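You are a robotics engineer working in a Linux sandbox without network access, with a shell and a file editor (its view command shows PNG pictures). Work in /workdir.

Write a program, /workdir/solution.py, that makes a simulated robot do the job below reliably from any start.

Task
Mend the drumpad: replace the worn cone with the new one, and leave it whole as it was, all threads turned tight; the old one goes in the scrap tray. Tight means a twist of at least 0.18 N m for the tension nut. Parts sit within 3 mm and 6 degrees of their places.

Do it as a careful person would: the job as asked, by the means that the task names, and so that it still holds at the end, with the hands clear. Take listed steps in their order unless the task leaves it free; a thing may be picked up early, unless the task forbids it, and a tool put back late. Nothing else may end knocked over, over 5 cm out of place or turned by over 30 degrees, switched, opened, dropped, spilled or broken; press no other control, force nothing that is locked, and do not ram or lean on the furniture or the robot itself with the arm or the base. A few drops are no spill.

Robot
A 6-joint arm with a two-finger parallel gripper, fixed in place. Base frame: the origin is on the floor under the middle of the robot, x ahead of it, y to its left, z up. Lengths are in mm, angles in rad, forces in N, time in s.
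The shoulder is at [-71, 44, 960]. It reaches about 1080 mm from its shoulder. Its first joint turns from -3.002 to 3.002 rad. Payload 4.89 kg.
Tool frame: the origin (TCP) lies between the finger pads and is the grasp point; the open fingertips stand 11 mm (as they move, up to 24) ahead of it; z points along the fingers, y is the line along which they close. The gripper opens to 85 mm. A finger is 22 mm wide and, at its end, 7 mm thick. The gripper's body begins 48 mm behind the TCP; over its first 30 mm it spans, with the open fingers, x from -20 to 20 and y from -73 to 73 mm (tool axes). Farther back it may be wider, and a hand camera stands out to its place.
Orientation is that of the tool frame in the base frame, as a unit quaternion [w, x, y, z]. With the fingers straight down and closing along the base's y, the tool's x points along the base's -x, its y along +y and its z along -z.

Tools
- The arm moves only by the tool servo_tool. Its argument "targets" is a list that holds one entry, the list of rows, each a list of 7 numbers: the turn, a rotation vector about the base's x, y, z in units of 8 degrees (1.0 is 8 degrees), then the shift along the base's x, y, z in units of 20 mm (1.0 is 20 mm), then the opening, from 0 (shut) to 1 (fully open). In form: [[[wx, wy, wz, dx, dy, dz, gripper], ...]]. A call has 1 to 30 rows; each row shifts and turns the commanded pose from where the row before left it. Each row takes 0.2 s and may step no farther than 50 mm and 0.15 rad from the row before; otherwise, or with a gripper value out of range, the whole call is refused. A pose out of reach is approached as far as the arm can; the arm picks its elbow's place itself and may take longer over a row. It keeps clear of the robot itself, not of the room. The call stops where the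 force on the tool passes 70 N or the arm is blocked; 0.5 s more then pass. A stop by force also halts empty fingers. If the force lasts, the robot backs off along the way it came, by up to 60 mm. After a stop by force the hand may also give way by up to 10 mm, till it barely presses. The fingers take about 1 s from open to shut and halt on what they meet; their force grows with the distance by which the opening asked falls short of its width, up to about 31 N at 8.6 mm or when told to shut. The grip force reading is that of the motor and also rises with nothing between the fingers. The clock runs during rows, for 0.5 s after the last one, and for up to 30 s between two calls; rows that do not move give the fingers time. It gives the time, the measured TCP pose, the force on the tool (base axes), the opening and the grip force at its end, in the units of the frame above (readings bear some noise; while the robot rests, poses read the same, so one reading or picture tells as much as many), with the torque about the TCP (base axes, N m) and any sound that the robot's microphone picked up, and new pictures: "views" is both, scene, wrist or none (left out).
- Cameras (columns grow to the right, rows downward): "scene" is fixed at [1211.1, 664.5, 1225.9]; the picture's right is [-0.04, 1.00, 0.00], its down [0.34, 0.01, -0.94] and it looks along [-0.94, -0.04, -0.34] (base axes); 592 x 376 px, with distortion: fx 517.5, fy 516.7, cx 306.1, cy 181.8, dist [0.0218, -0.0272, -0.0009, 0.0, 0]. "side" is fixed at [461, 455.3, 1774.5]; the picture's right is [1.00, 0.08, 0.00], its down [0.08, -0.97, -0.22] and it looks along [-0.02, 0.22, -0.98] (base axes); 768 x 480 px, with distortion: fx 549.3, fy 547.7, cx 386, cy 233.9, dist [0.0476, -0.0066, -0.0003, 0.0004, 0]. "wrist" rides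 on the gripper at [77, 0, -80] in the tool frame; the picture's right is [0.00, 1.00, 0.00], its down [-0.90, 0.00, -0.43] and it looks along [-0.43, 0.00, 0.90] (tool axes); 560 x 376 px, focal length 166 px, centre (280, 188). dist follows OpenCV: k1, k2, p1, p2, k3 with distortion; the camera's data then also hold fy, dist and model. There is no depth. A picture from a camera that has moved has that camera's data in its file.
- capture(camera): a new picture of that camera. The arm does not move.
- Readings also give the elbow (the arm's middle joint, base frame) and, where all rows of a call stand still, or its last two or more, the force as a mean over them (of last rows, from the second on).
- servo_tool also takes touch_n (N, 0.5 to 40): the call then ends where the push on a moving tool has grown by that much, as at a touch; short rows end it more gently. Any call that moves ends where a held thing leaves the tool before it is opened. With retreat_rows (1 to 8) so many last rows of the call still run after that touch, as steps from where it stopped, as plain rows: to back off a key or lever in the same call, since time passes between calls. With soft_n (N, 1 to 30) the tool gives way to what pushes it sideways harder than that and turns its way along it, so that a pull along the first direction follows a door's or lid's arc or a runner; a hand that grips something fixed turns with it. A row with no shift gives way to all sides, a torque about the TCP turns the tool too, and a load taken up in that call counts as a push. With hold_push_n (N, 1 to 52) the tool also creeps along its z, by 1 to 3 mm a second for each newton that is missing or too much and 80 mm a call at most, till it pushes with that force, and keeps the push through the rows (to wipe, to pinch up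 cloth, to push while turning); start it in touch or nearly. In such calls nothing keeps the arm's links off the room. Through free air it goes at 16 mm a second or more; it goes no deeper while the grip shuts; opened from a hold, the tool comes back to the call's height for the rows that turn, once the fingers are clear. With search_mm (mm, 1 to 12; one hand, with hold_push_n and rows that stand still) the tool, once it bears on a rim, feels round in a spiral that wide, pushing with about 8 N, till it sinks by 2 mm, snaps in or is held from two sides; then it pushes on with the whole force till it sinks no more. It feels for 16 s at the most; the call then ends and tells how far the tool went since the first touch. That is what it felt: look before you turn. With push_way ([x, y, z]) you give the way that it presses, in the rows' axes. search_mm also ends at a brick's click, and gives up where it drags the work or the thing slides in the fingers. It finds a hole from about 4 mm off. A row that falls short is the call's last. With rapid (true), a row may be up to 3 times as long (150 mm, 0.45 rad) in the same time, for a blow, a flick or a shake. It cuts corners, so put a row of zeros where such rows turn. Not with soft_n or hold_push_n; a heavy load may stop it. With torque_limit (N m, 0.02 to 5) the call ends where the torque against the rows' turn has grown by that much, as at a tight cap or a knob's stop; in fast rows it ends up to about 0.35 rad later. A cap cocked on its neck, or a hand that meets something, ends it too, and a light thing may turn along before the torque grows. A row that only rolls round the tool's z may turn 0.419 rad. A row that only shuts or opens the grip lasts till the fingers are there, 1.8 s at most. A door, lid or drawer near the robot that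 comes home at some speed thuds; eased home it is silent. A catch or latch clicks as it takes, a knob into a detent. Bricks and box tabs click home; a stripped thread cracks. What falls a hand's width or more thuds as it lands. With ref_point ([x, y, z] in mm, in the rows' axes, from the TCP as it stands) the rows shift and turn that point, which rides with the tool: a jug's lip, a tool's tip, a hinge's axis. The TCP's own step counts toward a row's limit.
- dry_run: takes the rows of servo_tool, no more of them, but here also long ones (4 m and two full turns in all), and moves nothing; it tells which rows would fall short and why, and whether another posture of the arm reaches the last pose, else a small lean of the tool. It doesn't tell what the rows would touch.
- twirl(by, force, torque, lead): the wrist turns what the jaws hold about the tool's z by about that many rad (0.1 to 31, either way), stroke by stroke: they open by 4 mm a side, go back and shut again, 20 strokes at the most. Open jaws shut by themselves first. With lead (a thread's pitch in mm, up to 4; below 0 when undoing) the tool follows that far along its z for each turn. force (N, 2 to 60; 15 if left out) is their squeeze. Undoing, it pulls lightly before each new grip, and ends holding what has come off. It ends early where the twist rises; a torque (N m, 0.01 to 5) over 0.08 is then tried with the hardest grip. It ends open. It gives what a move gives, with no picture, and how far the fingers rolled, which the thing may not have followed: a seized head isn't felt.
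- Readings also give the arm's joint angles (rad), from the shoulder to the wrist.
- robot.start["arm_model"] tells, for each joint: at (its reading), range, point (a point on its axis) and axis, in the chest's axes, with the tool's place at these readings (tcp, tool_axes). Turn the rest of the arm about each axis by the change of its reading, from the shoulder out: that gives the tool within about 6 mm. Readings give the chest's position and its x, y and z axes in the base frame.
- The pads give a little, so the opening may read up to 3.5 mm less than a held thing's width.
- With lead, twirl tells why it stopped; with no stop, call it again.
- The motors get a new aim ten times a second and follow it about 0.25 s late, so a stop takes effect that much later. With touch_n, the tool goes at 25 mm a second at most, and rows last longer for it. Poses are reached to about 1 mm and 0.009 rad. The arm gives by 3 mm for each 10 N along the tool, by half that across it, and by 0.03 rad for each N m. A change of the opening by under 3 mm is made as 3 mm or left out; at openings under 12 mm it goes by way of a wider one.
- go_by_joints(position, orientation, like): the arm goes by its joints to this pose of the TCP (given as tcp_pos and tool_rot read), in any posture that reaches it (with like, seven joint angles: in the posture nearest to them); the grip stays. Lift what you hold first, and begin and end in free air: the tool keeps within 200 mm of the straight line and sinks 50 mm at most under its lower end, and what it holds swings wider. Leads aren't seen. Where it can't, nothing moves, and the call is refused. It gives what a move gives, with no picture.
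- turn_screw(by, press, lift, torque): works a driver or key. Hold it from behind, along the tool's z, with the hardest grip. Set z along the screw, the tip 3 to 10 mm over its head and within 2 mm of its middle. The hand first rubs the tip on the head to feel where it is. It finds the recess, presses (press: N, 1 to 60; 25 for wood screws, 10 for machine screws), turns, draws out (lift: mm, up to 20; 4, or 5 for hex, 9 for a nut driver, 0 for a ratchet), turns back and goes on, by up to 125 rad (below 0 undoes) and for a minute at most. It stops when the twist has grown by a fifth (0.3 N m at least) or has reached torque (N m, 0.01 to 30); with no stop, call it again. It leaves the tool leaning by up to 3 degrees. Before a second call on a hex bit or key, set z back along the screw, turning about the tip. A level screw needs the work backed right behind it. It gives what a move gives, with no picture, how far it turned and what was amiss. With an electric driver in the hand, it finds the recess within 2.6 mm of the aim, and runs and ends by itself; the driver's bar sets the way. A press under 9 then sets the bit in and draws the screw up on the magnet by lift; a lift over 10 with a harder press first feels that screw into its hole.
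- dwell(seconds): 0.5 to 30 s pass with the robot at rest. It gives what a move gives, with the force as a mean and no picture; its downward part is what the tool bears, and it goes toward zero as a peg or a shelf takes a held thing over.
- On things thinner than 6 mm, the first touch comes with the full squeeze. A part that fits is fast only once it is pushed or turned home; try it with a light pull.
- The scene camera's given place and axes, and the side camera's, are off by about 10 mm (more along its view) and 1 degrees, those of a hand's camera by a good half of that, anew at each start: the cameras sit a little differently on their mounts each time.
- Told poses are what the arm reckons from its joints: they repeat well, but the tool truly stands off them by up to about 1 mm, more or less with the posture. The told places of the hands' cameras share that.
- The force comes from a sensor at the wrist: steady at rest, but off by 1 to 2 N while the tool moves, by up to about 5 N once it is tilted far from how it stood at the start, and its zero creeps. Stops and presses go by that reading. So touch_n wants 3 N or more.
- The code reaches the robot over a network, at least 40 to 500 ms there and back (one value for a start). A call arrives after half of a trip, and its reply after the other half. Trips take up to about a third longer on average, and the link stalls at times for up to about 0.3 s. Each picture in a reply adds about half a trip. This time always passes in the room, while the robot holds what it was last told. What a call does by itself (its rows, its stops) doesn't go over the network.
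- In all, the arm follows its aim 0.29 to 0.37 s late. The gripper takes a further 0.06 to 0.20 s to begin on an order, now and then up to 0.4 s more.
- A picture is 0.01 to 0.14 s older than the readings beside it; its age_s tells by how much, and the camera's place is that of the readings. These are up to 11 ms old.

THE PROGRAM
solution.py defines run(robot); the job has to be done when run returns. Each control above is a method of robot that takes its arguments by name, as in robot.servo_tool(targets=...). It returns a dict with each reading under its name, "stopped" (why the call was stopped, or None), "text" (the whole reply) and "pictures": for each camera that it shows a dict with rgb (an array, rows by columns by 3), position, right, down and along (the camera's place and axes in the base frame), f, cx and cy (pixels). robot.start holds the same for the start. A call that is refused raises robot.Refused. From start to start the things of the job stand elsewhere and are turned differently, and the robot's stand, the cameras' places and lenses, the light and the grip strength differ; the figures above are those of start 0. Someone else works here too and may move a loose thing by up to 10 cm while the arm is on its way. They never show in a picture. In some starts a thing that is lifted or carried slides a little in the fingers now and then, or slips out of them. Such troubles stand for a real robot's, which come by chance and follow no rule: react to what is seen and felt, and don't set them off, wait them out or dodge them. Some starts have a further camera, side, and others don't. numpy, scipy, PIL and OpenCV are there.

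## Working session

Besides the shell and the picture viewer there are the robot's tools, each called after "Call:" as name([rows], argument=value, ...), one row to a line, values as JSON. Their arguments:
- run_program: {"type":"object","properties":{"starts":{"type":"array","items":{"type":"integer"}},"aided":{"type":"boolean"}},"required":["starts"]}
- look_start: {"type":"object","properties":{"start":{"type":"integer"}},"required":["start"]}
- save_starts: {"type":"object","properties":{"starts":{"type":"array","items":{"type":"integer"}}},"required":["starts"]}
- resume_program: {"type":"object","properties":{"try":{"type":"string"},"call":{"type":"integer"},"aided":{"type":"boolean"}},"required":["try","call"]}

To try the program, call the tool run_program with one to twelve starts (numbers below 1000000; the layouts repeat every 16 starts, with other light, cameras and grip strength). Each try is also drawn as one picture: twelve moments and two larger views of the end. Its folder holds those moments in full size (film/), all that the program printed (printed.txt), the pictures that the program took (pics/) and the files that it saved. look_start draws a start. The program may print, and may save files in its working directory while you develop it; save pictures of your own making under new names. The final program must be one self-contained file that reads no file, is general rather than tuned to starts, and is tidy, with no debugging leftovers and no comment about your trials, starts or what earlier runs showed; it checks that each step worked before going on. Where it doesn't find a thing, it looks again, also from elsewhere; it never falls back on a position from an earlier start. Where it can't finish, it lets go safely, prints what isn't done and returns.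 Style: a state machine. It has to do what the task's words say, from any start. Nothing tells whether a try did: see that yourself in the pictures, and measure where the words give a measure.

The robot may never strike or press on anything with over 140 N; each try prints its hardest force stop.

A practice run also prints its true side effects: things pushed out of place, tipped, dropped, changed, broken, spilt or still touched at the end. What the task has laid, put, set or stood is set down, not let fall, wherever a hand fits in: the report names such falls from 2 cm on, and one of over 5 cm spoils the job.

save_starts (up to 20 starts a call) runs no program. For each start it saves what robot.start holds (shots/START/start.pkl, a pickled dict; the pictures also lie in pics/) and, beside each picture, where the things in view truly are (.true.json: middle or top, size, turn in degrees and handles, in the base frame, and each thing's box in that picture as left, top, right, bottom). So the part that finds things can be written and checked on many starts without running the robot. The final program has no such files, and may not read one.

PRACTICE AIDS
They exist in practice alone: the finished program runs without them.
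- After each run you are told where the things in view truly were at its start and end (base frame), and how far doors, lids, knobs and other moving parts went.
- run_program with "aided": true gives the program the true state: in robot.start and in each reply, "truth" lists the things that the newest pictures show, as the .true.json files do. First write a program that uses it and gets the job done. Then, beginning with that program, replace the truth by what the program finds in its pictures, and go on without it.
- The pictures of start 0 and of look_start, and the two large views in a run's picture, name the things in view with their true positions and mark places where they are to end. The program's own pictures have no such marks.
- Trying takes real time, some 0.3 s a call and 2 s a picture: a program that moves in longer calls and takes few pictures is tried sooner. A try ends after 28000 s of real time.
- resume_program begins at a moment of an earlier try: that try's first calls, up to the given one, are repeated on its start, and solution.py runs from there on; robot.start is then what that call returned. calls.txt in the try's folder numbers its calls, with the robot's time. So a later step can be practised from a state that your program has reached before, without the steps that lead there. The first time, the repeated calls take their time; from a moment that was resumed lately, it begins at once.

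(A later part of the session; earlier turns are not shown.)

```bash
cd /workdir && ls && ls dev && cat dev/x_stray.py && wc -l src/*.py && cat dev/build.py
```

```text
dev
final_v8.py
overview.py
pics
runs
shots
solution.py
src
src_v10
src_v2
src_v3
src_v4
src_v5
src_v6
src_v7
src_v8
src_v9
start0
v
build.py
c1.py
c2.py
c3.py
calls.py
collect.py
d1.py
e1.py
e2.py
e3.py
e4.py
e5.py
e6.py
e7.py
edit1.py
edit10.py
edit11.py
edit12.py
edit13.py
edit14.py
edit15.py
edit16.py
edit17.py
edit18.py
edit19.py
edit2.py
edit20.py
edit3.py
edit4.py
edit5.py
edit6.py
edit7.py
edit8.py
edit9.py
f1.py
fits.pkl
l1.py
l10.py
l2.py
l3.py
l4.py
l5.py
l6.py
l7.py
l8.py
l9.py
leaf.pkl
lib.py
lint.py
load.py
m1.pkl
m1.py
m2.pkl
m2.py
mk8.py
mont.py
n.py
plan.py
plan2.py
plan3.py
plan4.py
plan5.py
plan6.py
plan7.py
plan8.py
poses.pkl
q.py
r1.py
r10.py
r11.py
r2.py
r3.py
r4.py
r5.py
r6.py
r7.py
r8.py
r9.py
rings.pkl
s1.py
src_v1
sub.py
t1.py
t10.py
t2.py
t3.py
t4.py
t5.py
t6.py
t7.py
t8.py
t9.py
tail.py
v1.py
v2.py
v3.py
v4.py
w1.py
x_cycle.py
x_drop.py
x_drop2.py
x_drop3.py
x_drop4.py
x_drop5.py
x_drop6.py
x_drop7.py
x_evidence.py
x_stray.py
x_torque.py
x_torque2.py

def HOOK(job):
    rng=np.random.default_rng(int(abs(job.arm.place.sum())*100)+3)
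    arm=job.arm; todo=[1]; mode=int(abs(job.arm.place.sum())*10)%3
    f=job.put_aside
    def g():
        b=job.bench
        if not todo or job.held.name!='third nut': return f()
        todo.pop(); load,rest=job.spot_aside()
        xy=b.things['tray'].middle[:2]+rng.normal(size=2)*6 if mode<2 else b.centre+rng.normal(size=2)*15
        for k in range(3000):
            ax=leaning(arm.heading_for(xy,rng.uniform(-2.6,2.6)),lean_of(arm.axes)); p=b.point(xy,62 if mode<2 else 112)-ax@job.grasp[0]
            if arm.reaches(p,ax,60) and job.room(p,ax,50.)>6: break
        job.travel(p,ax); job.note('DROP',job.held.name,mode); job.release(rest,50.,45.)
        if mode==1: job.errands.remove(("bench","take_stock"))
        return job.done()
    job.put_aside=g
    42 src/a_head.py
    58 src/b_geom.py
   174 src/c_arm.py
   136 src/d_view.py
   158 src/e_drum.py
   318 src/f_things.py
   278 src/g_bench.py
  1002 src/h_job.py
  2166 total
import sys,glob,pickle,base64,re
# usage: build.py [final | resume RUN STATE [NTH]] [+extra.py]
src=''.join(open(f).read() for f in sorted(glob.glob('/workdir/src/*.py')))
args=[a for a in sys.argv[1:] if not a.startswith('+')]; extra=''.join(open(a[1:]).read() for a in sys.argv[1:] if a.startswith('+'))
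if args[:1]==['final']:
    src=re.sub(r'\n *self\.note\(.*','',src); src=re.sub(r'\n    def note\(self.*\n.*\n','',src)
    open('/workdir/solution.py','w').write(src); sys.exit()
job=src[src.index('class Job'):]
states=sorted(set(re.findall(r'"(\w+)"',job))&set(re.findall(r'def (\w+)\(self\)',job)))
tail=open('/workdir/dev/tail.py').read()+'STATES=%r\n'%states
if args[:1]==['resume']:
    start,log,marks=pickle.load(open(f'/workdir/runs/{args[1]}/log.pkl','rb'))
    m=[m for m in marks if m[0]==args[2]][int(args[3]) if len(args)>3 else 0]
    n=sum(1 for l in open(f'/workdir/runs/{args[1]}/calls.txt') if l[:1].isdigit())-len(log)
    print('resume at call',m[1]+n)
    tail+='import base64\nRESUME=(%r,base64.b64decode(%r),%r)\n'%(m[0],base64.b64encode(m[2]),start['arm_model'])
open('/workdir/solution.py','w').write(src+tail+extra)
```

```bash
cd /workdir && cat src/h_job.py
```

```text
# ---------------------------------------------------------------- the job

class Job:
    """The state machine. Each state does one step, checks it and names the next state.

    An errand names a thing and the state that delivers it once it is in the hand. Trouble leads to the state
    "recover", which has the thing put aside or looked for, so that the errand can begin anew.
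    """

    def __init__(self, robot):
        self.robot, self.arm = robot, Arm(robot)
        self.errands = [(name, "put_aside") for name in NUTS] + [("bench", "take_stock"), ("stack", "park_part")]
        self.errands += [("worn cone", "scrap_cone"), ("new cone", "seat_cone"), ("stack", "fit_part")]
        self.errands += [(name, "start_nut") for name in NUTS[::-1]] + [("bench", "take_stock")]
        self.drum_leads, self.drum_foot, self.first_view, self.first_looks = [], None, None, []
        self.mount, self.bench = np.zeros(6), None
        self.turns = dict.fromkeys(NUTS, 0.0)
        self.missing, self.put_off, self.just_found, self.vain_searches = {}, {}, None, 0
        self.failed_grips, self.drags, self.waited = [], [], []
        self.held, self.grasp, self.pad_height, self.stack_aside = None, None, None, None

    # ------------------------------------------------------------ moving and looking

    def view(self):
        picture = self.robot.capture(camera="wrist")["pictures"]["wrist"]
        return View(picture, self.mount, self.arm.width)

    def over_table(self, place, axes, opening):
        """How far the hand stays above the table at a pose, apart from the fingers' ends."""
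        hand = hand_points(opening)
        return place[2] + (hand[hand[:, 2] < -20] @ axes[2]).min() - self.bench.table - 6

    def room(self, place, axes, opening, skip=(), ducking=False):
        """How far the hand and the wrist are from the nearest thing at a pose."""
        bench, housings = self.bench, self.arm.housings(place, axes)
        wrist_room = np.minimum(bench.gaps(housings), np.maximum(housings[:, 2] - bench.table, -bench.inset(housings))) - 70
        hand_room = bench.gaps(place + hand_points(opening) @ axes.T, skip, ducking)
        return min(hand_room.min(), wrist_room.min(), self.over_table(place, axes, opening))

    def clear(self, place, axes):
        load_room = self.bench.gaps(self.load_at(place, axes).points()).min() if self.held else np.inf
        return load_room > 16 and self.room(place, axes, max(self.arm.width, self.arm.opening)) > 9

    def travel(self, goal, axes):
        """Goes up, across and down to a pose, and carries a load no higher than it has to."""
        arm = self.arm
        pivot = self.grasp[0] if self.held else np.zeros(3)
        stops = [(arm.aim, arm.aim_axes), (goal, axes)]
        if length(goal[:2] - arm.aim[:2]) > 6 or length(turn_between(arm.aim_axes, axes)) > 0.2:
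            lowest = CARRY_HEIGHT if self.held and not self.missing else TRAVEL_HEIGHT
            for z in self.bench.table + np.arange(lowest, SAFE_HEIGHT + 60, 10):
                tops = [(arm.within_reach(at(place, z), way) if place[2] < z else place, way) for place, way in stops]
                if all(self.clear(*pose) for pose in tops + arm.line(*tops, 12.0, pivot)):
                    break
            else:
                raise Trouble("the hand has no free way")
            stops[1:1] = [top for top, stop in zip(tops, stops) if top[0][2] > stop[0][2]]
        poses = []
        for start, end in zip(stops, stops[1:]):
            poses += arm.line(start, end, 35.0, pivot) + [end] * (0 if end is stops[-1] else 2)
        arm.follow(poses)

    def look_from(self, xy, height, wrist):
        arm = self.arm
        arm.opening = arm.opening if self.held else 85.0
        axes = attitude(arm.heading_for(xy, wrist))
        place = arm.within_reach(self.bench.point(xy, height), axes)
        while not self.clear(place, axes) and place[2] < self.bench.table + SAFE_HEIGHT:
            place = arm.within_reach(place + at(-8 * unit(self.bench.back), 8.0), axes)
        self.travel(place, axes)
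        return self.view()

    def look_round(self, xy, height, wrists=(-1.57, 1.57)):
        return [self.look_from(xy, height, wrist) for wrist in sorted(wrists, reverse=bool(self.arm.wrist > 0))]

    def confirm(self, thing, views, half):
        """A thing as the views show it close to its pose, or None. What is hidden counts as being there."""
        views = [view for view in views if not self.bench.hides(thing, view)]
        if not views:
            return thing
        seen, score = thing.adjusted(views, half, half / 16)
        self.note("confirm", thing.name, len(views), seen.middle - thing.middle, score)
        return seen if score > thing.FAINT and np.abs(seen.middle - thing.middle).max() < 0.9 * half else None

    def feel_top(self, top, span):
        """The height at which the shut fingers meet a thing's top, within a span of where it is expected."""
        arm = self.arm
        arm.settle(top + UP * (fingertips(0) + span), arm.aim_axes, 1.0)
        touched = arm.feel(top[2] + fingertips(0) - span, 3.5, 1.2)
        z = arm.place[2] - fingertips(0)
        arm.move(arm.aim + UP * 30)
        if not touched:
            raise Trouble("the fingers feel nothing where something should be")
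        return z

    # ------------------------------------------------------------ holding

    def load_at(self, place, axes):
        return self.held.posed(place + axes @ self.grasp[0], axes @ self.grasp[1])

    def hand_for(self, load, grasp=None):
        """The pose of the hand that has a thing at a pose. A grasp is the thing's pose in the tool frame."""
        offset, own_axes = grasp or self.grasp
        axes = load.axes @ own_axes.T
        return load.middle - axes @ offset, axes

    def hold(self, thing):
        self.bench.remove(thing.name)
        self.turns.pop(thing.name, None)
        self.held, self.grasp = thing, ((thing.middle - self.arm.place) @ self.arm.axes, self.arm.axes.T @ thing.axes)

    def check_grip(self):
        if not self.arm.holds() or self.head_slipped():
            raise Trouble("the %s left the fingers" % ("head" if self.head_slipped() else self.held.name))

    def head_slipped(self):
        return isinstance(self.held, Stack) and self.arm.holds() and self.arm.width < HOOP_RADIUS - RIM_BORE - 2.5

    def lower(self, place, axes, back):
        """Takes the open hand down to a grip from some way back."""
        self.arm.settle(place + back, axes)
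        if self.arm.feel(place[2], 6.0, 4.5, back):
            raise Trouble("the fingers met something on their way down")
        self.arm.trust_reading()
        self.arm.settle(place, axes, 0.6)

    def carry(self, load, above):
        """Takes the held thing to some way above a pose."""
        place, axes = self.hand_for(load)
        self.travel(self.arm.within_reach(place + UP * above, axes, 2.0), axes)
        self.check_grip()

    def sink(self, z):
        """Lowers the held thing to a height of the hand; says whether it ended at a touch. A jolt at the outset is none."""
        start = self.arm.place[2]
        touched = self.arm.feel(z, 3.5, 1.2)
        if touched and self.arm.place[2] > start - 1:
            touched = self.arm.feel(z, 3.5, 1.2)
        self.check_grip()
        return touched

    def set_down(self, load, above, below):
        """Lowers the held thing until it touches, and says how far above the expected height that was."""
        place, axes = self.hand_for(load)
        self.arm.settle(place + UP * above, axes, 0.4)
        touched = self.sink(place[2] - below)
        self.note("down", load.name, touched, self.arm.place - place, self.arm.width)
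        if not touched:
            raise Trouble("nothing bears the %s" % self.held.name)
        return self.arm.place[2] - place[2]

    def release(self, thing, opening, rise):
        self.arm.grip(opening)
        self.held = None
        self.bench.put(thing)
        self.arm.trust_reading()
        self.arm.move(self.arm.within_reach(self.arm.aim + UP * rise, self.arm.aim_axes, 2.0), step=15.0)

    # ------------------------------------------------------------ getting to know the bench

    def find_drum(self):
        arm = self.arm
        if not self.drum_leads:
            places = grid(arm.base, 1100, 4.0)
            cameras = [View(picture) for name, picture in self.robot.start["pictures"].items() if name != "wrist"]
            score = sum(ndimage.maximum_filter(ring_score(view, places, USUAL_TABLE + 73), 13) for view in cameras)
            score = ndimage.uniform_filter(score, 13) * (length(places - arm.base) > arm.STAND_RADIUS)
            for _ in range(4):
                self.drum_leads.append(peak(score, places)[0])
                score *= length(places - self.drum_leads[-1]) > 150
        near = self.drum_leads.pop(0)
        arm.opening = 85.0
        radius, z = max(length(arm.place[:2] - arm.base), 530.0), max(arm.place[2], USUAL_TABLE + SAFE_HEIGHT)
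        arm.move(arm.within_reach(at(arm.place, z), arm.aim_axes))
        arm.move(arm.within_reach(at(arm.base + radius * unit(bearing(arm.place[:2] - arm.base)), z), arm.aim_axes))
        stand = arm.base + min(radius, 750.0) * unit(bearing(near - arm.base))
        arm.swing(at(stand, z), attitude(arm.heading_for(stand, -np.pi / 2)))
        self.mount = np.zeros(6)
        self.first_view = self.view()
        middle, score = find_spot(self.first_view, near, USUAL_TABLE + MESH_HEIGHT, 140)
        if score < 0.3:
            raise Trouble("the drum is not in view")
        self.drum_leads.insert(0, middle)
        self.drum_foot = at(middle, USUAL_TABLE)
        return "measure_drum"

    def measure_drum(self):
        arm, foot = self.arm, self.drum_foot
        home = arm.homeward(foot)
        self.first_looks = []
        for way, offset, height, wrist in ((0, 40, 320, -1.57), (0, 40, 320, 1.57), (1.57, 90, 205, 1.57),
                                           (0, -25, 160, 0.0), (-1.57, 90, 205, -1.57), (0, 60, 175, -2.6)):
            xy = foot[:2] + offset * unit(home + way)
            axes = attitude(arm.heading_for(xy, wrist))
            arm.move(arm.within_reach(at(xy, foot[2] + height), axes), axes)
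            self.first_looks.append((arm.place, arm.axes, self.view()))
        views = [look[2] for look in self.first_looks]
        fit = DrumFit(views, foot)
        self.note("drum", fit.values, fit.support(0), fit.support(3, 4, 5))
        if fit.support(0) < 0.3 or fit.support(3, 4, 5) < 0.9:
            raise Trouble("the drum's outline is not clear")
        top = min((ring[0] for ring in fit.rings(fit.values)[3:]), key=lambda top: length(top[:2] - arm.base))
        arm.opening = 0.0
        arm.move(top + UP * 60, attitude(arm.heading_for(top, -2.6)))
        fit.set_table(self.feel_top(top, 20.0) - NUT_TOP)
        self.mount = fit.values[:6]
        self.first_view.remount(self.mount)
        bench = self.bench = Bench(fit, [self.first_view] + views)
        self.note("bench", bench.table, bench.foot, bench.slant, bench.left, bench.front, bench.right)
        for thing in (bench.seat, bench.in_cup(Cone("worn cone", "ochre")), *(bench.on_stud(name, 0.0) for name in NUTS)):
            bench.put(thing)
        for thing in (Tray("tray", bench.point(bench.centre)), Cone("new cone", "blue").resting(bench.point(bench.centre))):
            found, score = self.sightings(thing, views[:2])[0]
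            self.note("first", found.name, found.middle, score)
            bench.put(found)
            if score < thing.CLEAR:
                self.lose(found)
        return "choose"

    def sightings(self, thing, views):
        """Poses that a thing may have, each with its score, the best first."""
        rises = np.arange(0.0, 70.0 if self.vain_searches else 1.0, 12.0)
        found = [self.bench.recognise(thing, views, place, half, rises) for place, half in self.bench.leads(thing, views)]
        possible = [(pose, score) for pose, score in found if not self.bench.rules_out(pose)]
        return sorted(possible + [(thing, -1.0)], key=lambda sighting: -sighting[1])

    def look_past_known(self, xy, height, wrists):
        """Views without the outlines of the things whose places are known, and with the bare table marked."""
        views = self.look_round(xy, height, wrists)
        for view in views:
            view.table = self.bench.bare(view)
            view.erase(self.bench.leaflet_edge())
            for thing in self.bench.things.values():
                if isinstance(thing, Nut):
                    view.edges[view.cover(thing.points())] = 0.0
                if not (isinstance(thing, Cone) and self.bench.hides(thing, view)):
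                    view.erase(thing.strokes(view))
        return views

    def changed_places(self):
        """Looks once more from where the drum was measured, for places that show something new."""
        views, marks = [], []
        self.arm.opening = 85.0
        for place, axes, before in self.first_looks:
            self.travel(place, axes)
            self.arm.settle(place, axes)
            views.append(self.view())
            marks.append(self.bench.changes(before, views[-1]))
        return self.bench.peaks(views, marks, 4)[:3]

    def hints(self, thing):
        """Places that are worth a close look, as they turn up in views from where a thing was and from elsewhere."""
        bench, wrists = self.bench, np.array([-1.57, 1.57]) + 0.5 * self.vain_searches
        for index, xy in enumerate((thing.middle[:2], bench.beside(-150, -20), bench.beside(20, -110), bench.beside(140, 30))):
            views = self.look_past_known(xy, SEARCH_HEIGHT - 30 * self.vain_searches, wrists)
            yield from [(rough.middle, 20) for rough, score in self.sightings(thing, views)[:2] if score > thing.CLEAR / 2]
            if index == 0 and isinstance(thing, Nut) and not self.held:
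                yield from [(xy, 20) for xy in self.changed_places()]
        if isinstance(thing, Nut) and self.vain_searches != 1:
            yield from [(xy, 42) for xy in sorted(bench.nooks(), key=lambda xy: length(xy - thing.middle[:2]))]

    def back_on_stud(self, nut):
        """Whether a nut that was lost near its stud sits on it, as the fingers feel."""
        if length(nut.middle[:2] - self.bench.studs[nut.name]) > 60 or nut.middle[2] < self.bench.table + HOOP_TOP:
            return False
        lean, low, high = self.stroke(nut.name)
        self.reach_nut(nut.name, lean, np.clip(self.arm.wrist, low, high))
        self.arm.grip(0.0)
        width = self.arm.width
        self.arm.grip(TURNING_OPENING)
        self.arm.move(self.arm.aim + UP * 16)
        return abs(width - 2 * NUT_RADIUS) < 3

    def search(self):
        """Looks for a missing thing. A faint sighting far from where it was has to wait until all places are searched."""
        bench, thing, faint = self.bench, next(iter(self.missing.values())), []
        if isinstance(thing, Nut) and not self.held and not self.vain_searches and self.back_on_stud(thing):
< truncated lines 280-721 >
...:
        name = self.errands[0][0]
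        lean, low, high = self.stroke(name)
        while self.turns[name] > -2.5:
            self.reach_nut(name, lean, low)
            if not self.twist_nut(name, high, 0.1):
                self.note("seated", self.turns[name], self.arm.twist)
                if self.turns[name] < 1:
                    return "tighten_nut"
                print("The %s binds before its seat and comes off again." % name)
                self.errands.insert(0, (name, "put_aside"))
                return "choose"
        raise Trouble("the %s does not reach its seat" % name)

    def tighten_nut(self):
        """Turns a seated nut on in small steps. Where the fingers slip before the full twist, a lasting lesser one will do."""
        arm, name = self.arm, self.errands[0][0]
        lean, low, high = self.stroke(name)
        self.reach_nut(name, lean, np.clip(arm.wrist - 0.3, low, max(low, high - 1.2)))
        arm.rest()
        idle, start, twists = arm.twist, arm.wrist, [0.0]
        arm.grip(0.0)
        while twists[-1] < TIGHT and arm.wrist < min(start + 1.2, high):
            if not arm.roll(np.clip((TIGHT + 0.03 - twists[-1]) / 1.3, 0.04, 0.14), pace=0.07):
                raise Trouble("the hand is stopped at the %s" % name)
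            twists.append(idle - arm.twist)
        self.note("twist", arm.wrist - start, idle, np.array(twists), arm.squeeze)
        if twists[-1] < TIGHT and np.sum(np.greater(twists, TIGHT_ENOUGH)) < 3:
            self.turns[name] -= (arm.wrist - start) / TAU
            return "drive_nut"
        self.turns[name] = 0.0
        self.release(self.bench.on_stud(name, 0.0), TURNING_OPENING, 22.0)
        return self.done()

    # ------------------------------------------------------------ the hoop and the head

    def pinch_room(self, part, grasp, skip=(), rise=48.0):
        place, axes = self.hand_for(part, grasp)
        if abs(self.arm.wrist_for(place, axes)) > 2.7 or not self.arm.reaches(place, axes, rise):
            return -np.inf
        return self.room(place, axes, PINCH_OPENING, (part.name, *self.turns, *skip))

    def drum_seat(self, part, grasp):
        """The pose on the drum at which a grasp has room, the one from before if it has, or None."""
        seats = (part.posed(self.bench.seat.middle, turn(UP * third) @ self.bench.seat.axes) for third in THIRDS)
        return next((seat for seat in seats if self.pinch_room(seat, grasp, ("head", "hoop"), 60.0) > 1), None)

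    def pinch_for(self, part):
        """The grasp on a part, or None: the present one, or one with room where the part is and, if it can be, on the drum."""
        if part is self.held:
            return self.grasp
        options = [(-np.inf, None)]
        for grasp, flaw in part.pinches():
            if (room := self.pinch_room(part, grasp)) > 1:
                pose, seat = self.hand_for(part, grasp), self.drum_seat(part, grasp)
                flaws = 16 * flaw + 9 * repeats(self.failed_grips, *pose)
                flaws += 2 * abs(wrap(seat.way - self.bench.back)) if seat else 14
                options.append((min(room, 8) + self.arm.reach_left(*pose) / 100 - flaws, grasp))
        return max(options, key=lambda option: option[0])[1]

    def turned_free(self, part, grasp, middle, skip, spare):
        """A level pose of a part at a place, turned so that it and the hand have room to spare, also for a new grasp. Or None."""
        gaps, rise = self.bench.gaps, 48 + 6 * spare
        for change in sorted(all_round(24) - np.pi, key=abs):
            pose = part.posed(middle, turn(UP * (self.bench.back + change)))
            if (self.pinch_room(pose, grasp, skip, rise) > spare and gaps(pose.ears(), skip).min(initial=99) > EAR_RADIUS + spare
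                    and gaps(pose.points(), skip).min() > 2
                    and any(self.pinch_room(pose, anew, skip, rise) > spare for anew, _ in pose.pinches())):
                return pose
        return None

    def place_aside(self, part):
        """The pose in which a part is laid aside: at a free place, or at one that can be cleared, or else at a tight one."""
        bench, grasp = self.bench, self.pinch_for(part)
        if not grasp:
            raise Trouble("the hand has no room at the %s" % part.name)
        skips = [(part.name,)] + [(part.name, "new cone", *NUTS)] * (part is not self.held)
        for (inset, spare), skip in product(((50, 12), (25, 4)), skips):
            places, gaps = bench.spots(HOOP_RADIUS, inset, skip, not part.MESH)
            cost = length(places - bench.centre) / 15 - np.minimum(gaps, 25) - np.minimum(bench.inset(places), 105) / 4
            for xy in places[np.argsort(cost)]:
                if pose := self.turned_free(part, grasp, bench.laid(part, xy, 0.0).middle, skip, spare):
                    return pose
        raise Trouble("the table has no room for the %s" % part.name)

    def seat_for(self, part):
        """The pose in which a part is fitted: on the drum, but the hoop alone on the head. None if that can't be done."""
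        bench, head, grasp = self.bench, self.known("head"), self.pinch_for(part)
        if not grasp:
            return None
        if part.name == "hoop" and not head.sits_at(bench.seat):
            return self.turned_free(part, grasp, head.middle, ("head", "hoop"), 4) if bench.lies_flat(head) else None
        return self.drum_seat(part, grasp)

    def toward_stack(self):
        """The next errand toward having the hoop on the head again."""
        head, hoop = self.known("head"), self.known("hoop")
        if hoop is self.held:
            return "hoop", "fit_part" if self.seat_for(hoop) else "park_part"
        return "head" if head is self.held or self.bench.lies_flat(hoop) and not self.seat_for(hoop) else "hoop", "fit_part"

    def make_room(self):
        self.stack_aside = self.place_aside(self.known(self.errands[0][0]))
        in_way = [name for name, thing in self.bench.things.items() if isinstance(thing, Piece) and self.stack_aside.covers(thing)]
        self.note("part aside", (self.stack_aside.middle[:2] - self.bench.centre) @ self.bench.frame, str(in_way))
        self.errands[:0] = [(name, "put_aside") for name in in_way]
        return "choose" if in_way else "take_part"

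    def see_held_part(self):
        """Measures how a part hangs in the hand: it can sag between the pads and slide round its own axis."""
        arm, views, (heading, sag) = self.arm, [self.view()], split(self.grasp[1])
        load, pads = self.load_at(arm.place, arm.axes), arm.place + arm.axes @ PADS
        lever = 0.0, np.copysign(np.mean(load.WALL), self.grasp[0][1]), self.pad_height
        sags = arm.axes @ turn(at(grid(sag, 0.3, 0.0075).reshape(-1, 2), 0.0))
        middles, axes = pads + sags @ lever, sags @ attitude(heading)
        clearest = np.argmax(load.outline_scores(views, middles, axes))
        seeds = [load.posed(middles[index], axes[index]) for index in (len(sags) // 2, clearest)]
        seen, support = max((seed.fitted(views, [0.3, 0.3, 0.6, 0.02, 0.02], pads) for seed in seeds), key=lambda found: found[1])
        seen = seen.with_ears(views)
        self.note("held part", seen.middle - load.middle, turn_between(load.axes, seen.axes), support)
        if support > 0.7 * seen.CLEAR:
            self.hold(seen)
        else:
            arm.wary_moves = 4

    def take_part(self):
        arm, part = self.arm, self.known(self.errands[0][0])
        grasp = self.pinch_for(part)
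        if not grasp:
            raise Trouble("the hand has no room at the %s" % part.name)
        place, axes = self.hand_for(part, grasp)
        self.note("pinch", np.degrees(wrap(bearing(place - part.middle) - part.way)), self.pinch_room(part, grasp), bool(self.drum_seat(part, grasp)), part.tilt)
        arm.opening = PINCH_OPENING
        self.travel(place - axes[:, 2] * 24, axes)
        views = [self.view()]
        seen, support = part.adjusted(views, 8, 1.0)[0].fitted(views, [4, 4, 0.3, 0.003, 0.003])
        self.note("part seen", seen.middle - part.middle, seen.way - part.way, support, seen.match(views))
        if support < part.CLEAR:
            return self.lose(part)
        place, axes = self.hand_for(seen, grasp)
        self.failed_grips.append((place, axes))
        self.lower(place, axes, -axes[:, 2] * 18)
        arm.grip(0.0)
        if not seen.fits_grip(arm.width):
            raise Trouble("the grip on the %s reads %.1f mm" % (seen.name, arm.width))
        self.hold(seen)
        self.pad_height = (PADS - grasp[0]) @ grasp[1][:, 2]
        if arm.feel(place[2] + 36 + 100 * seen.tilt, 14.0, 3.0):
            print("The %s sticks and is taken anew." % seen.name)
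            self.sink(place[2])
            return self.let_go(seen)
        self.failed_grips = []
        self.check_grip()
        self.see_held_part()
        arm.move(*self.hand_for(seen.posed(seen.middle + UP * (42 + 100 * seen.tilt), turn(UP * seen.way))), step=6.0)
        self.check_grip()
        self.see_held_part()
        return self.lose(self.known("head")) if part.name == "hoop" else self.errands[0][1]

    def let_go(self, part):
        """Opens the pinch and measures where the part has come to rest."""
        self.release(part, PINCH_OPENING, 30.0)
        views = [self.look_from(part.middle, TRAVEL_HEIGHT, self.arm.wrist)]
        seen, support = part.adjusted(views, 12, 1.0)[0].parts()[-1].fitted(views, [4, 4, 4, 0.05, 0.05])
        seen = seen.with_ears(views)
        self.note("let go", seen.middle - part.middle, turn_between(part.axes, seen.axes), support)
        if support < seen.CLEAR:
            return self.lose(part)
        self.bench.put(self.bench.settled(part.posed(seen.middle, seen.axes)))
        return "choose"

    def park_part(self):
        load = self.place_aside(self.held)
        self.carry(load, 30.0)
        if self.set_down(load, 22.0, 14.0) > 14:
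            raise Trouble("something is in the %s's way" % load.name)
        return self.let_go(load)

    def over_studs(self, seat):
        """Lowers a part onto its seat and says how far above it that ended.

        Just past the studs' tops the part swivels about its nearest ear, so that the far ears find their studs.
        """
        arm, (place, axes) = self.arm, self.hand_for(seat)
        arm.settle(place + UP * 27, axes, 0.4, 0.006)
        if not self.sink(place[2] + 17):
            pivot = min([*seat.ears(), seat.middle], key=lambda point: length(point - place))
            parts = np.arange(1, 25) / 24
            swivels = turn(UP * 0.024 * np.sin(2 * TAU * parts)[:, None])
            arm.send(arm.rows_through([(pivot + swivel @ (arm.aim - pivot) - UP * 6 * part, swivel @ arm.aim_axes)
                                       for part, swivel in zip(parts, swivels)]), touch_n=15)
            self.note("swivelled", arm.place - place, arm.stopped, arm.reply["wrist_force"], arm.reply["wrist_torque"])
            self.sink(place[2] - 8)
        self.note("down", seat.name, True, arm.place - place, arm.width)
        return arm.place[2] - place[2]

    def fit_part(self):
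        seat = self.seat_for(self.held)
        if not seat:
            raise Trouble("the hand has no room to fit the %s" % self.held.name)
        finger_on_rim = RIM_TOP - PINCH_HEIGHT + fingertips(0) if seat.name == "hoop" else 0.0
        for shift in ((0.0, 0.0), *(1.3 * unit(seat.way + THIRDS))):
            self.carry(seat, 42.0)
            self.see_held_part()
            if self.over_studs(seat.posed(seat.middle + at(shift, 0.0), seat.axes)) < finger_on_rim + 3:
                state = self.let_go(seat)
                return self.lose(self.known("head")) if seat.name == "hoop" else state
        raise Trouble("the %s does not go on" % seat.name)

    # ------------------------------------------------------------ trouble and the end

    def free_hand(self):
        """Backs off upward, with the fingers opened unless they carry something that comes along."""
        arm, z = self.arm, self.arm.place[2]
        arm.rest()
        if self.held and arm.holds():
            arm.feel(z + 28, 15.0, 4.0)
            if not arm.stopped or arm.place[2] > z + 4:
                return
        arm.grip(max(arm.width + 14, arm.opening))
        arm.feel(z + 28, 15.0, 4.0)

    def may_have_moved(self, name):
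        return name in self.bench.things and abs(self.turns.get(name, np.inf)) > 1

    def recover(self):
        arm, held = self.arm, self.held
        if held and arm.holds() and not self.head_slipped() and self.errands[0][1] in ("put_aside", "park_part"):
            self.bench.shun(self.load_at(arm.place, arm.axes).middle)
        arm.wary_moves = 4 if held or arm.stopped else 0
        self.free_hand()
        if self.bench is None:
            return "find_drum"
        if self.head_slipped():
            head, self.held = self.load_at(arm.place, arm.axes).parts()
            self.lose(head)
            self.see_held_part()
        elif held and arm.holds():
            errand = held.name, "park_part" if isinstance(held, Round) else "put_aside"
            if self.errands[0] != errand:
                self.errands[:0] = [errand] + [("bench", "take_stock")] * isinstance(held, Piece)
            elif isinstance(held, Round) and self.errands[1][0] in ("stack", "head", "hoop"):
                del self.errands[0]
        elif held:
            self.lose(self.load_at(arm.place, arm.axes))
            self.held = None
        elif not self.missing and self.errands and self.may_have_moved(self.errands[0][0]):
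            self.lose(self.bench.things[self.errands[0][0]])
            self.errands.insert(0, ("bench", "take_stock"))
        return "choose"

    def give_up(self):
        """Says what is left to do, sets what the hand holds down on whatever is under it, and backs off."""
        print("Not done:", "; ".join("%s: %s" % (name, delivery.replace("_", " ")) for name, delivery in self.errands))
        with suppress(Trouble, self.robot.Refused):
            if self.held and self.arm.holds():
                self.arm.feel(self.bench.table + 15, 4.0, 3.0)
            self.held = None
            self.free_hand()

    def withdraw(self):
        self.look_from(self.bench.beside(-60, -80), SAFE_HEIGHT, 0.0)
        print("The drumpad is mended.")

    def note(self, *what):
        print(*what)

    def work(self, state="find_drum"):
        steps = troubles = 0
        while state:
            steps += 1
            if steps > MOST_STEPS or troubles > MOST_TROUBLES:
                state = "give_up"
            try:
                state = getattr(self, state)()
            except (Trouble, ValueError, self.robot.Refused) as trouble:
                print("Trouble in %s: %s." % (state, trouble))
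                state, troubles = "recover", troubles + 1


def run(robot):
    Job(robot).work()
```

```bash
cd /workdir && sed -n 275,500p src/h_job.py
```

```text
    def search(self):
        """Looks for a missing thing. A faint sighting far from where it was has to wait until all places are searched."""
        bench, thing, faint = self.bench, next(iter(self.missing.values())), []
        if isinstance(thing, Nut) and not self.held and not self.vain_searches and self.back_on_stud(thing):
            self.turns[thing.name] = THREAD_LENGTH / PITCH
            return self.found(bench.on_stud(thing.name, THREAD_LENGTH))
        for xy, half in self.hints(thing):
            place = bench.floor(xy) if isinstance(thing, Piece) else bench.point(xy)
            views = self.look_past_known(place, TRAVEL_HEIGHT + 30 * isinstance(thing, Round), (-2.1, 0.0, 2.1))
            found, score = bench.recognise(thing, views, place, half, np.arange(0.0, 70.0 if self.vain_searches else 20.0, 6.0))
            self.note("close", found.middle, found.tilt, found.way, score)
            if score > thing.CLEAR * (1 - 0.07 * self.vain_searches) and not bench.rules_out(found):
                if score > thing.SURE or length((found.middle - thing.middle)[:2]) < 35 and not bench.misleads(thing):
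                    return self.found(found)
                faint.append((score, found))
        if faint:
            return self.found(max(faint, key=lambda sighting: sighting[0])[1])
        print("The %s is nowhere to be seen." % thing.name)
        bench.decoys, self.vain_searches = [], self.vain_searches + 1
        if self.vain_searches < 3:
            return "search"
        return "put_off_nut" if isinstance(thing, Nut) and thing.name not in self.put_off else "give_up"

    def put_off_nut(self):
        """Leaves a nut that isn't found to the end, when there is less on the table to hide it."""
        name = next(iter(self.missing))
        self.put_off[name], self.vain_searches = self.missing.pop(name), 0
        self.errands = [errand for errand in self.errands if errand[0] != name] + [(name, "start_nut")]
        return "choose"

    def take_stock(self):
        """Checks that the loose things on the table are still where they were left."""
        bench = self.bench
        loose = [thing for thing in bench.things.values()
                 if length(thing.middle[:2] - bench.centre) > SHELL_RADIUS and thing.name not in self.turns]
        views = self.look_round(np.mean([thing.middle for thing in loose], axis=0), SEARCH_HEIGHT)
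        for thing in loose:
            if not self.confirm(thing, views, 6):
                self.lose(thing)
        return self.done()

    # ------------------------------------------------------------ keeping track

    def known(self, name):
        return self.held if self.held and self.held.name == name else self.bench.things.get(name)

    def lose(self, thing):
        self.bench.remove(thing.name)
        self.turns.pop(thing.name, None)
        self.missing.update((part.name, part) for part in thing.parts())
        return "choose"

    def found(self, thing):
        bench = self.bench
        del self.missing[thing.name]
        bench.put(bench.settled(thing) if isinstance(thing, Round) else thing)
        self.just_found, self.vain_searches = thing.name, 0
        if thing.name == "head" and "hoop" in self.missing:
            self.missing["hoop"] = Hoop(thing.middle, thing.axes)
        if "head" in bench.things and "hoop" in bench.things and bench.things["hoop"].sits_at(bench.things["head"]):
            bench.remove("head")
            hoop = bench.remove("hoop")
            bench.put(bench.settled(Stack(hoop.middle, hoop.axes)))
        return "choose"

    def done(self):
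        del self.errands[0]
        return "choose"

    def scrapped(self):
        return self.bench.things["tray"].contains(self.bench.things["worn cone"].middle)

    def strays(self):
        """The pieces still to be fitted that are in the way: in the tray, in the shell or on the head."""
        bench = self.bench
        names = [name for name, delivery in self.errands if delivery in ("start_nut", "seat_cone") and name not in self.turns]
        return [name for name in names if name in bench.things and bench.floor(bench.things[name].middle)[2] > bench.table]

    def choose(self):
        if self.missing:
            return "search"
        if not self.errands:
            if self.scrapped():
                return "withdraw"
            self.errands.append(("worn cone", "scrap_cone"))
        if self.held and self.errands[0] == (self.held.name, "park_part"):
            return "park_part"
        self.errands = [errand for errand in self.errands if errand[0] not in ("head", "hoop")]
        if self.errands[0][0] == "stack" and not self.known("stack"):
            self.errands.insert(0, self.toward_stack())
        if not self.held and (strays := self.strays()) and self.errands[0][0] not in ("bench", *strays):
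            self.errands.insert(0, (strays[0], "put_aside"))
        name, delivery = self.errands[0]
        if self.held or name == "bench":
            return delivery
        thing = self.known(name)
        if not thing:
            return self.lose(self.put_off[name])
        if name == "stack" and (self.bench.lies_flat(thing) if delivery == "park_part" else thing.sits_at(self.bench.seat)):
            return self.done()
        if isinstance(thing, Round):
            return "make_room" if delivery == "park_part" else "take_part"
        if name in self.turns:
            return "undo_nut" if delivery == "put_aside" else "drive_nut"
        if delivery == "scrap_cone" and self.scrapped():
            return self.done()
        if thing.resting_tilt() and delivery != "put_aside":
            self.errands.insert(0, (name, "put_aside"))
        return "take_piece"

    # ------------------------------------------------------------ loose nuts and cones

    def holds_on(self, piece, side, best_lean):
        """Ways to take a piece: the point between the pads, the heading, a flaw, the opening and the leans, the best first.

        A piece that lies in a tight place may be taken in other ways than by its sides, just to get it out.
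        """
        leans = ((best_lean,) if best_lean else ()) + piece.HOLDS[piece.resting_tilt()][3]
        any_lean = 0.0, -0.3, 0.3, -0.5, 0.5, -0.7, 0.7
        for opening in piece.OPENING, piece.OPENING - 10:
            if piece.lies():
                yield side, piece.way + np.pi, 0, opening, leans
                yield side, piece.way, 5, opening, [lean for lean in leans if lean > -0.4]
            else:
                yield from [(side, heading, 0, opening, leans) for heading in self.arm.heading_for(side, np.arange(-14, 15) * 0.2)]
        if piece.lies():
            for change, more in product(piece.OTHER_TURNS, (6, -2)):
                yield at(piece.middle, side[2]), piece.way + change, 14, piece.OPENING + more, any_lean
        if piece.lies() and isinstance(piece, Nut):
            for change, height in product((0.0, np.pi), (5.0, 0.0)):
                yield piece.point(height) + UP * 3, piece.way + change, 13 - height, 28.0, any_lean

    def way_in(self, piece, place, axes, opening, skip):
        """The room at a grip and the way back from it: straight up, or along the fingers from under what sits on the drum."""
        above = piece.points()[:, 2].max() + 6 - place[2] - (hand_points(opening) @ axes[2]).min()
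        ways = [(self.room(place, axes, opening, skip), UP * above)]
        if ways[0][0] < 2 and abs(lean_of(axes)) > 0.25:
            back = -48 * axes[:, 2]
            ways.append((min(self.room(place + back * part, axes, opening, skip, part < 1) for part in (0, 0.25, 0.5, 1)), back))
        return max(ways, key=lambda way: way[0])

    def grips(self, piece, best_lean=None):
        """Grips on a piece: the merit, the pose of the hand, its opening, its way back and the piece as the hand sees it."""
        arm, bench = self.arm, self.bench
        height, between_pads = piece.HOLDS[piece.resting_tilt()][:2]
        inward = at(bench.centre - piece.middle[:2], 0.0)
        in_shell = length(inward) < SHELL_RADIUS and piece.middle[2] < bench.table + HEAD_FOOT
        in_cup, off_wall = in_shell and length(inward) < 5, 0.13 * inward * in_shell
        skip = piece.name, "shunned", "cup" if in_cup else ""
        for target, heading, flaw, opening, leans in self.holds_on(piece, piece.point(height) + UP * 4.5 * in_cup, best_lean):
            between_jaws = target + at(np.linspace(-0.5, 0.5, 15)[:, None] * opening * unit(heading + np.pi / 2), 0.0)
            if bench.gaps(between_jaws, skip, True).min() < -0.5:
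                continue
            as_seen = piece.posed(piece.middle, turn(UP * (0.0 if piece.lies() else heading - piece.way)) @ piece.axes)
            for lean in leans:
                axes = leaning(heading, lean)
                place = target + off_wall - axes @ between_pads
                place[2] = max(place[2], bench.floor(piece.middle)[2] + 1.2 - (hand_points(25.0) @ axes[2]).min())
                if arm.reaches(place, axes, 45) and (way := self.way_in(piece, place, axes, opening, skip))[0] > -3:
                    room, back = way
                    flaws = flaw + 14 * abs(lean - leans[0]) + 0.7 * abs(opening - piece.OPENING)
                    flaws += 25 * repeats(self.failed_grips, place, axes) + 0.2 * abs(arm.wrist_for(place, axes) - arm.wrist)
                    yield min(room, 14) + 6 * min(room - 2, 0) - flaws, place, axes, opening, back, as_seen

    def free_shifts(self, piece):
        """The shifts that take a piece no deeper among other things, each with how open the place is at which it ends."""
        bench, points, skip = self.bench, piece.points(), (piece.name, "shunned")

        def crowding(shift):
            return np.maximum(3 - bench.gaps(points + shift, skip, True), 0).sum()

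        def openness(end):
            around = np.minimum(bench.gaps(circle(end, 30.0, all_round(12)), skip), 50).mean()
            return around + min(bench.inset(end), 70) + min(self.arm.reach_left(end, attitude(0.0)), 40)

        for shift in at(32 * unit(piece.way + all_round(12)), 0.0):
            gain = openness(piece.middle + shift) - openness(piece.middle)
            if gain > -3 and max(crowding(shift * part) for part in np.arange(1, 7) / 6) < crowding(0.0) + 4:
                yield shift, gain

    def bearings_on(self, piece):
        """Poses in which the shut fingertips bear on a piece, with where across them they touch, their room and the way back."""
        for crest, wrist, lean in product(piece.crests(), np.arange(-14, 15) * 0.2, np.arange(-5, 5) * 0.17):
            axes = leaning(self.arm.heading_for(crest, wrist), lean)
            for edge in (11 * np.sign(lean),) if lean else (0, -8, 8):
                place = crest - axes @ (edge, 0.0, fingertips(0))
                if self.arm.reaches(place, axes, 45):
                    yield place, axes, edge, *self.way_in(piece, place, axes, 0.0, (piece.name, "shunned"))

    def way_out(self, piece):
        """The pose of the hand, its way back and the shift with which the fingertips draw a piece into the open, or None."""
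        bearings, ways, skip = sorted(self.bearings_on(piece), key=lambda way: -way[3])[:150], [], (piece.name, "shunned")
        for (shift, gain), (place, axes, edge, room, back) in product(self.free_shifts(piece), bearings):
            if room > -3.5 and self.arm.reaches(place + shift, axes, 45):
                room_at_end = self.way_in(piece, place + shift, axes, 0.0, skip)[0]
                room = min(room, self.room(place + shift / 2, axes, 0.0, skip, True), room_at_end)
                rolls = piece.lies() and abs(shift @ piece.axes[:, 1]) > 0.8 * length(shift)
                merit = gain + 6 * rolls + 0.4 * edge * axes[:, 0] @ shift / length(shift) + place[2] / 2 - 12 * abs(lean_of(axes))
                merit += min(room, 5) + 6 * min(room - 1, 0) - 15 * repeats(self.drags, piece.middle, axes)
                ways += [(merit, place, axes, back, shift)] * int(room > -3.5)
        return max(ways, key=lambda way: way[0])[1:] if ways else None

    def drag_piece(self):
        arm, piece = self.arm, self.bench.things[self.errands[0][0]]
        place, axes, back, shift = self.way_out(piece)
        print("The %s is hard to get at and is drawn into the open." % piece.name)
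        self.note("drag", piece.middle, piece.way, shift, lean_of(axes), back, place[2] - self.bench.table)
        self.drags.append((piece.middle, axes))
        self.failed_grips, arm.opening, arm.wary_moves = [], 0.0, 1
        self.travel(place + UP * 5 + back, axes)
        arm.settle(place + UP * 5 + back, axes, 1.0)
        if not arm.feel(place[2] + 5, 6.0, 4.5, back) and not arm.feel(place[2] - 6, 3.5, 1.2):
            self.bench.decoys.append(piece)
            raise Trouble("the fingers don't feel the %s" % piece.name)
        self.note("touched", arm.place - place)
        if arm.place[2] < place[2] + 5:
            arm.send([arm.row(-UP * 2)] + [arm.row(shift / 14)] * 14, touch_n=12)
            self.note("dragged", arm.place - place, arm.stopped, arm.reply["wrist_force"])
        arm.move(arm.aim + UP * 6)
        arm.move(arm.within_reach(arm.aim + back, arm.aim_axes, 2.0), step=10.0)
        return self.lose(piece.posed(piece.middle + shift / 3, piece.axes))

    def can_wait(self, piece):
        """Whether a piece is a nut on the table close by the drum, with the hoop still to come off."""
        by_drum = length(piece.middle[:2] - self.bench.centre) < 130 and self.bench.floor(piece.middle)[2] == self.bench.table
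```

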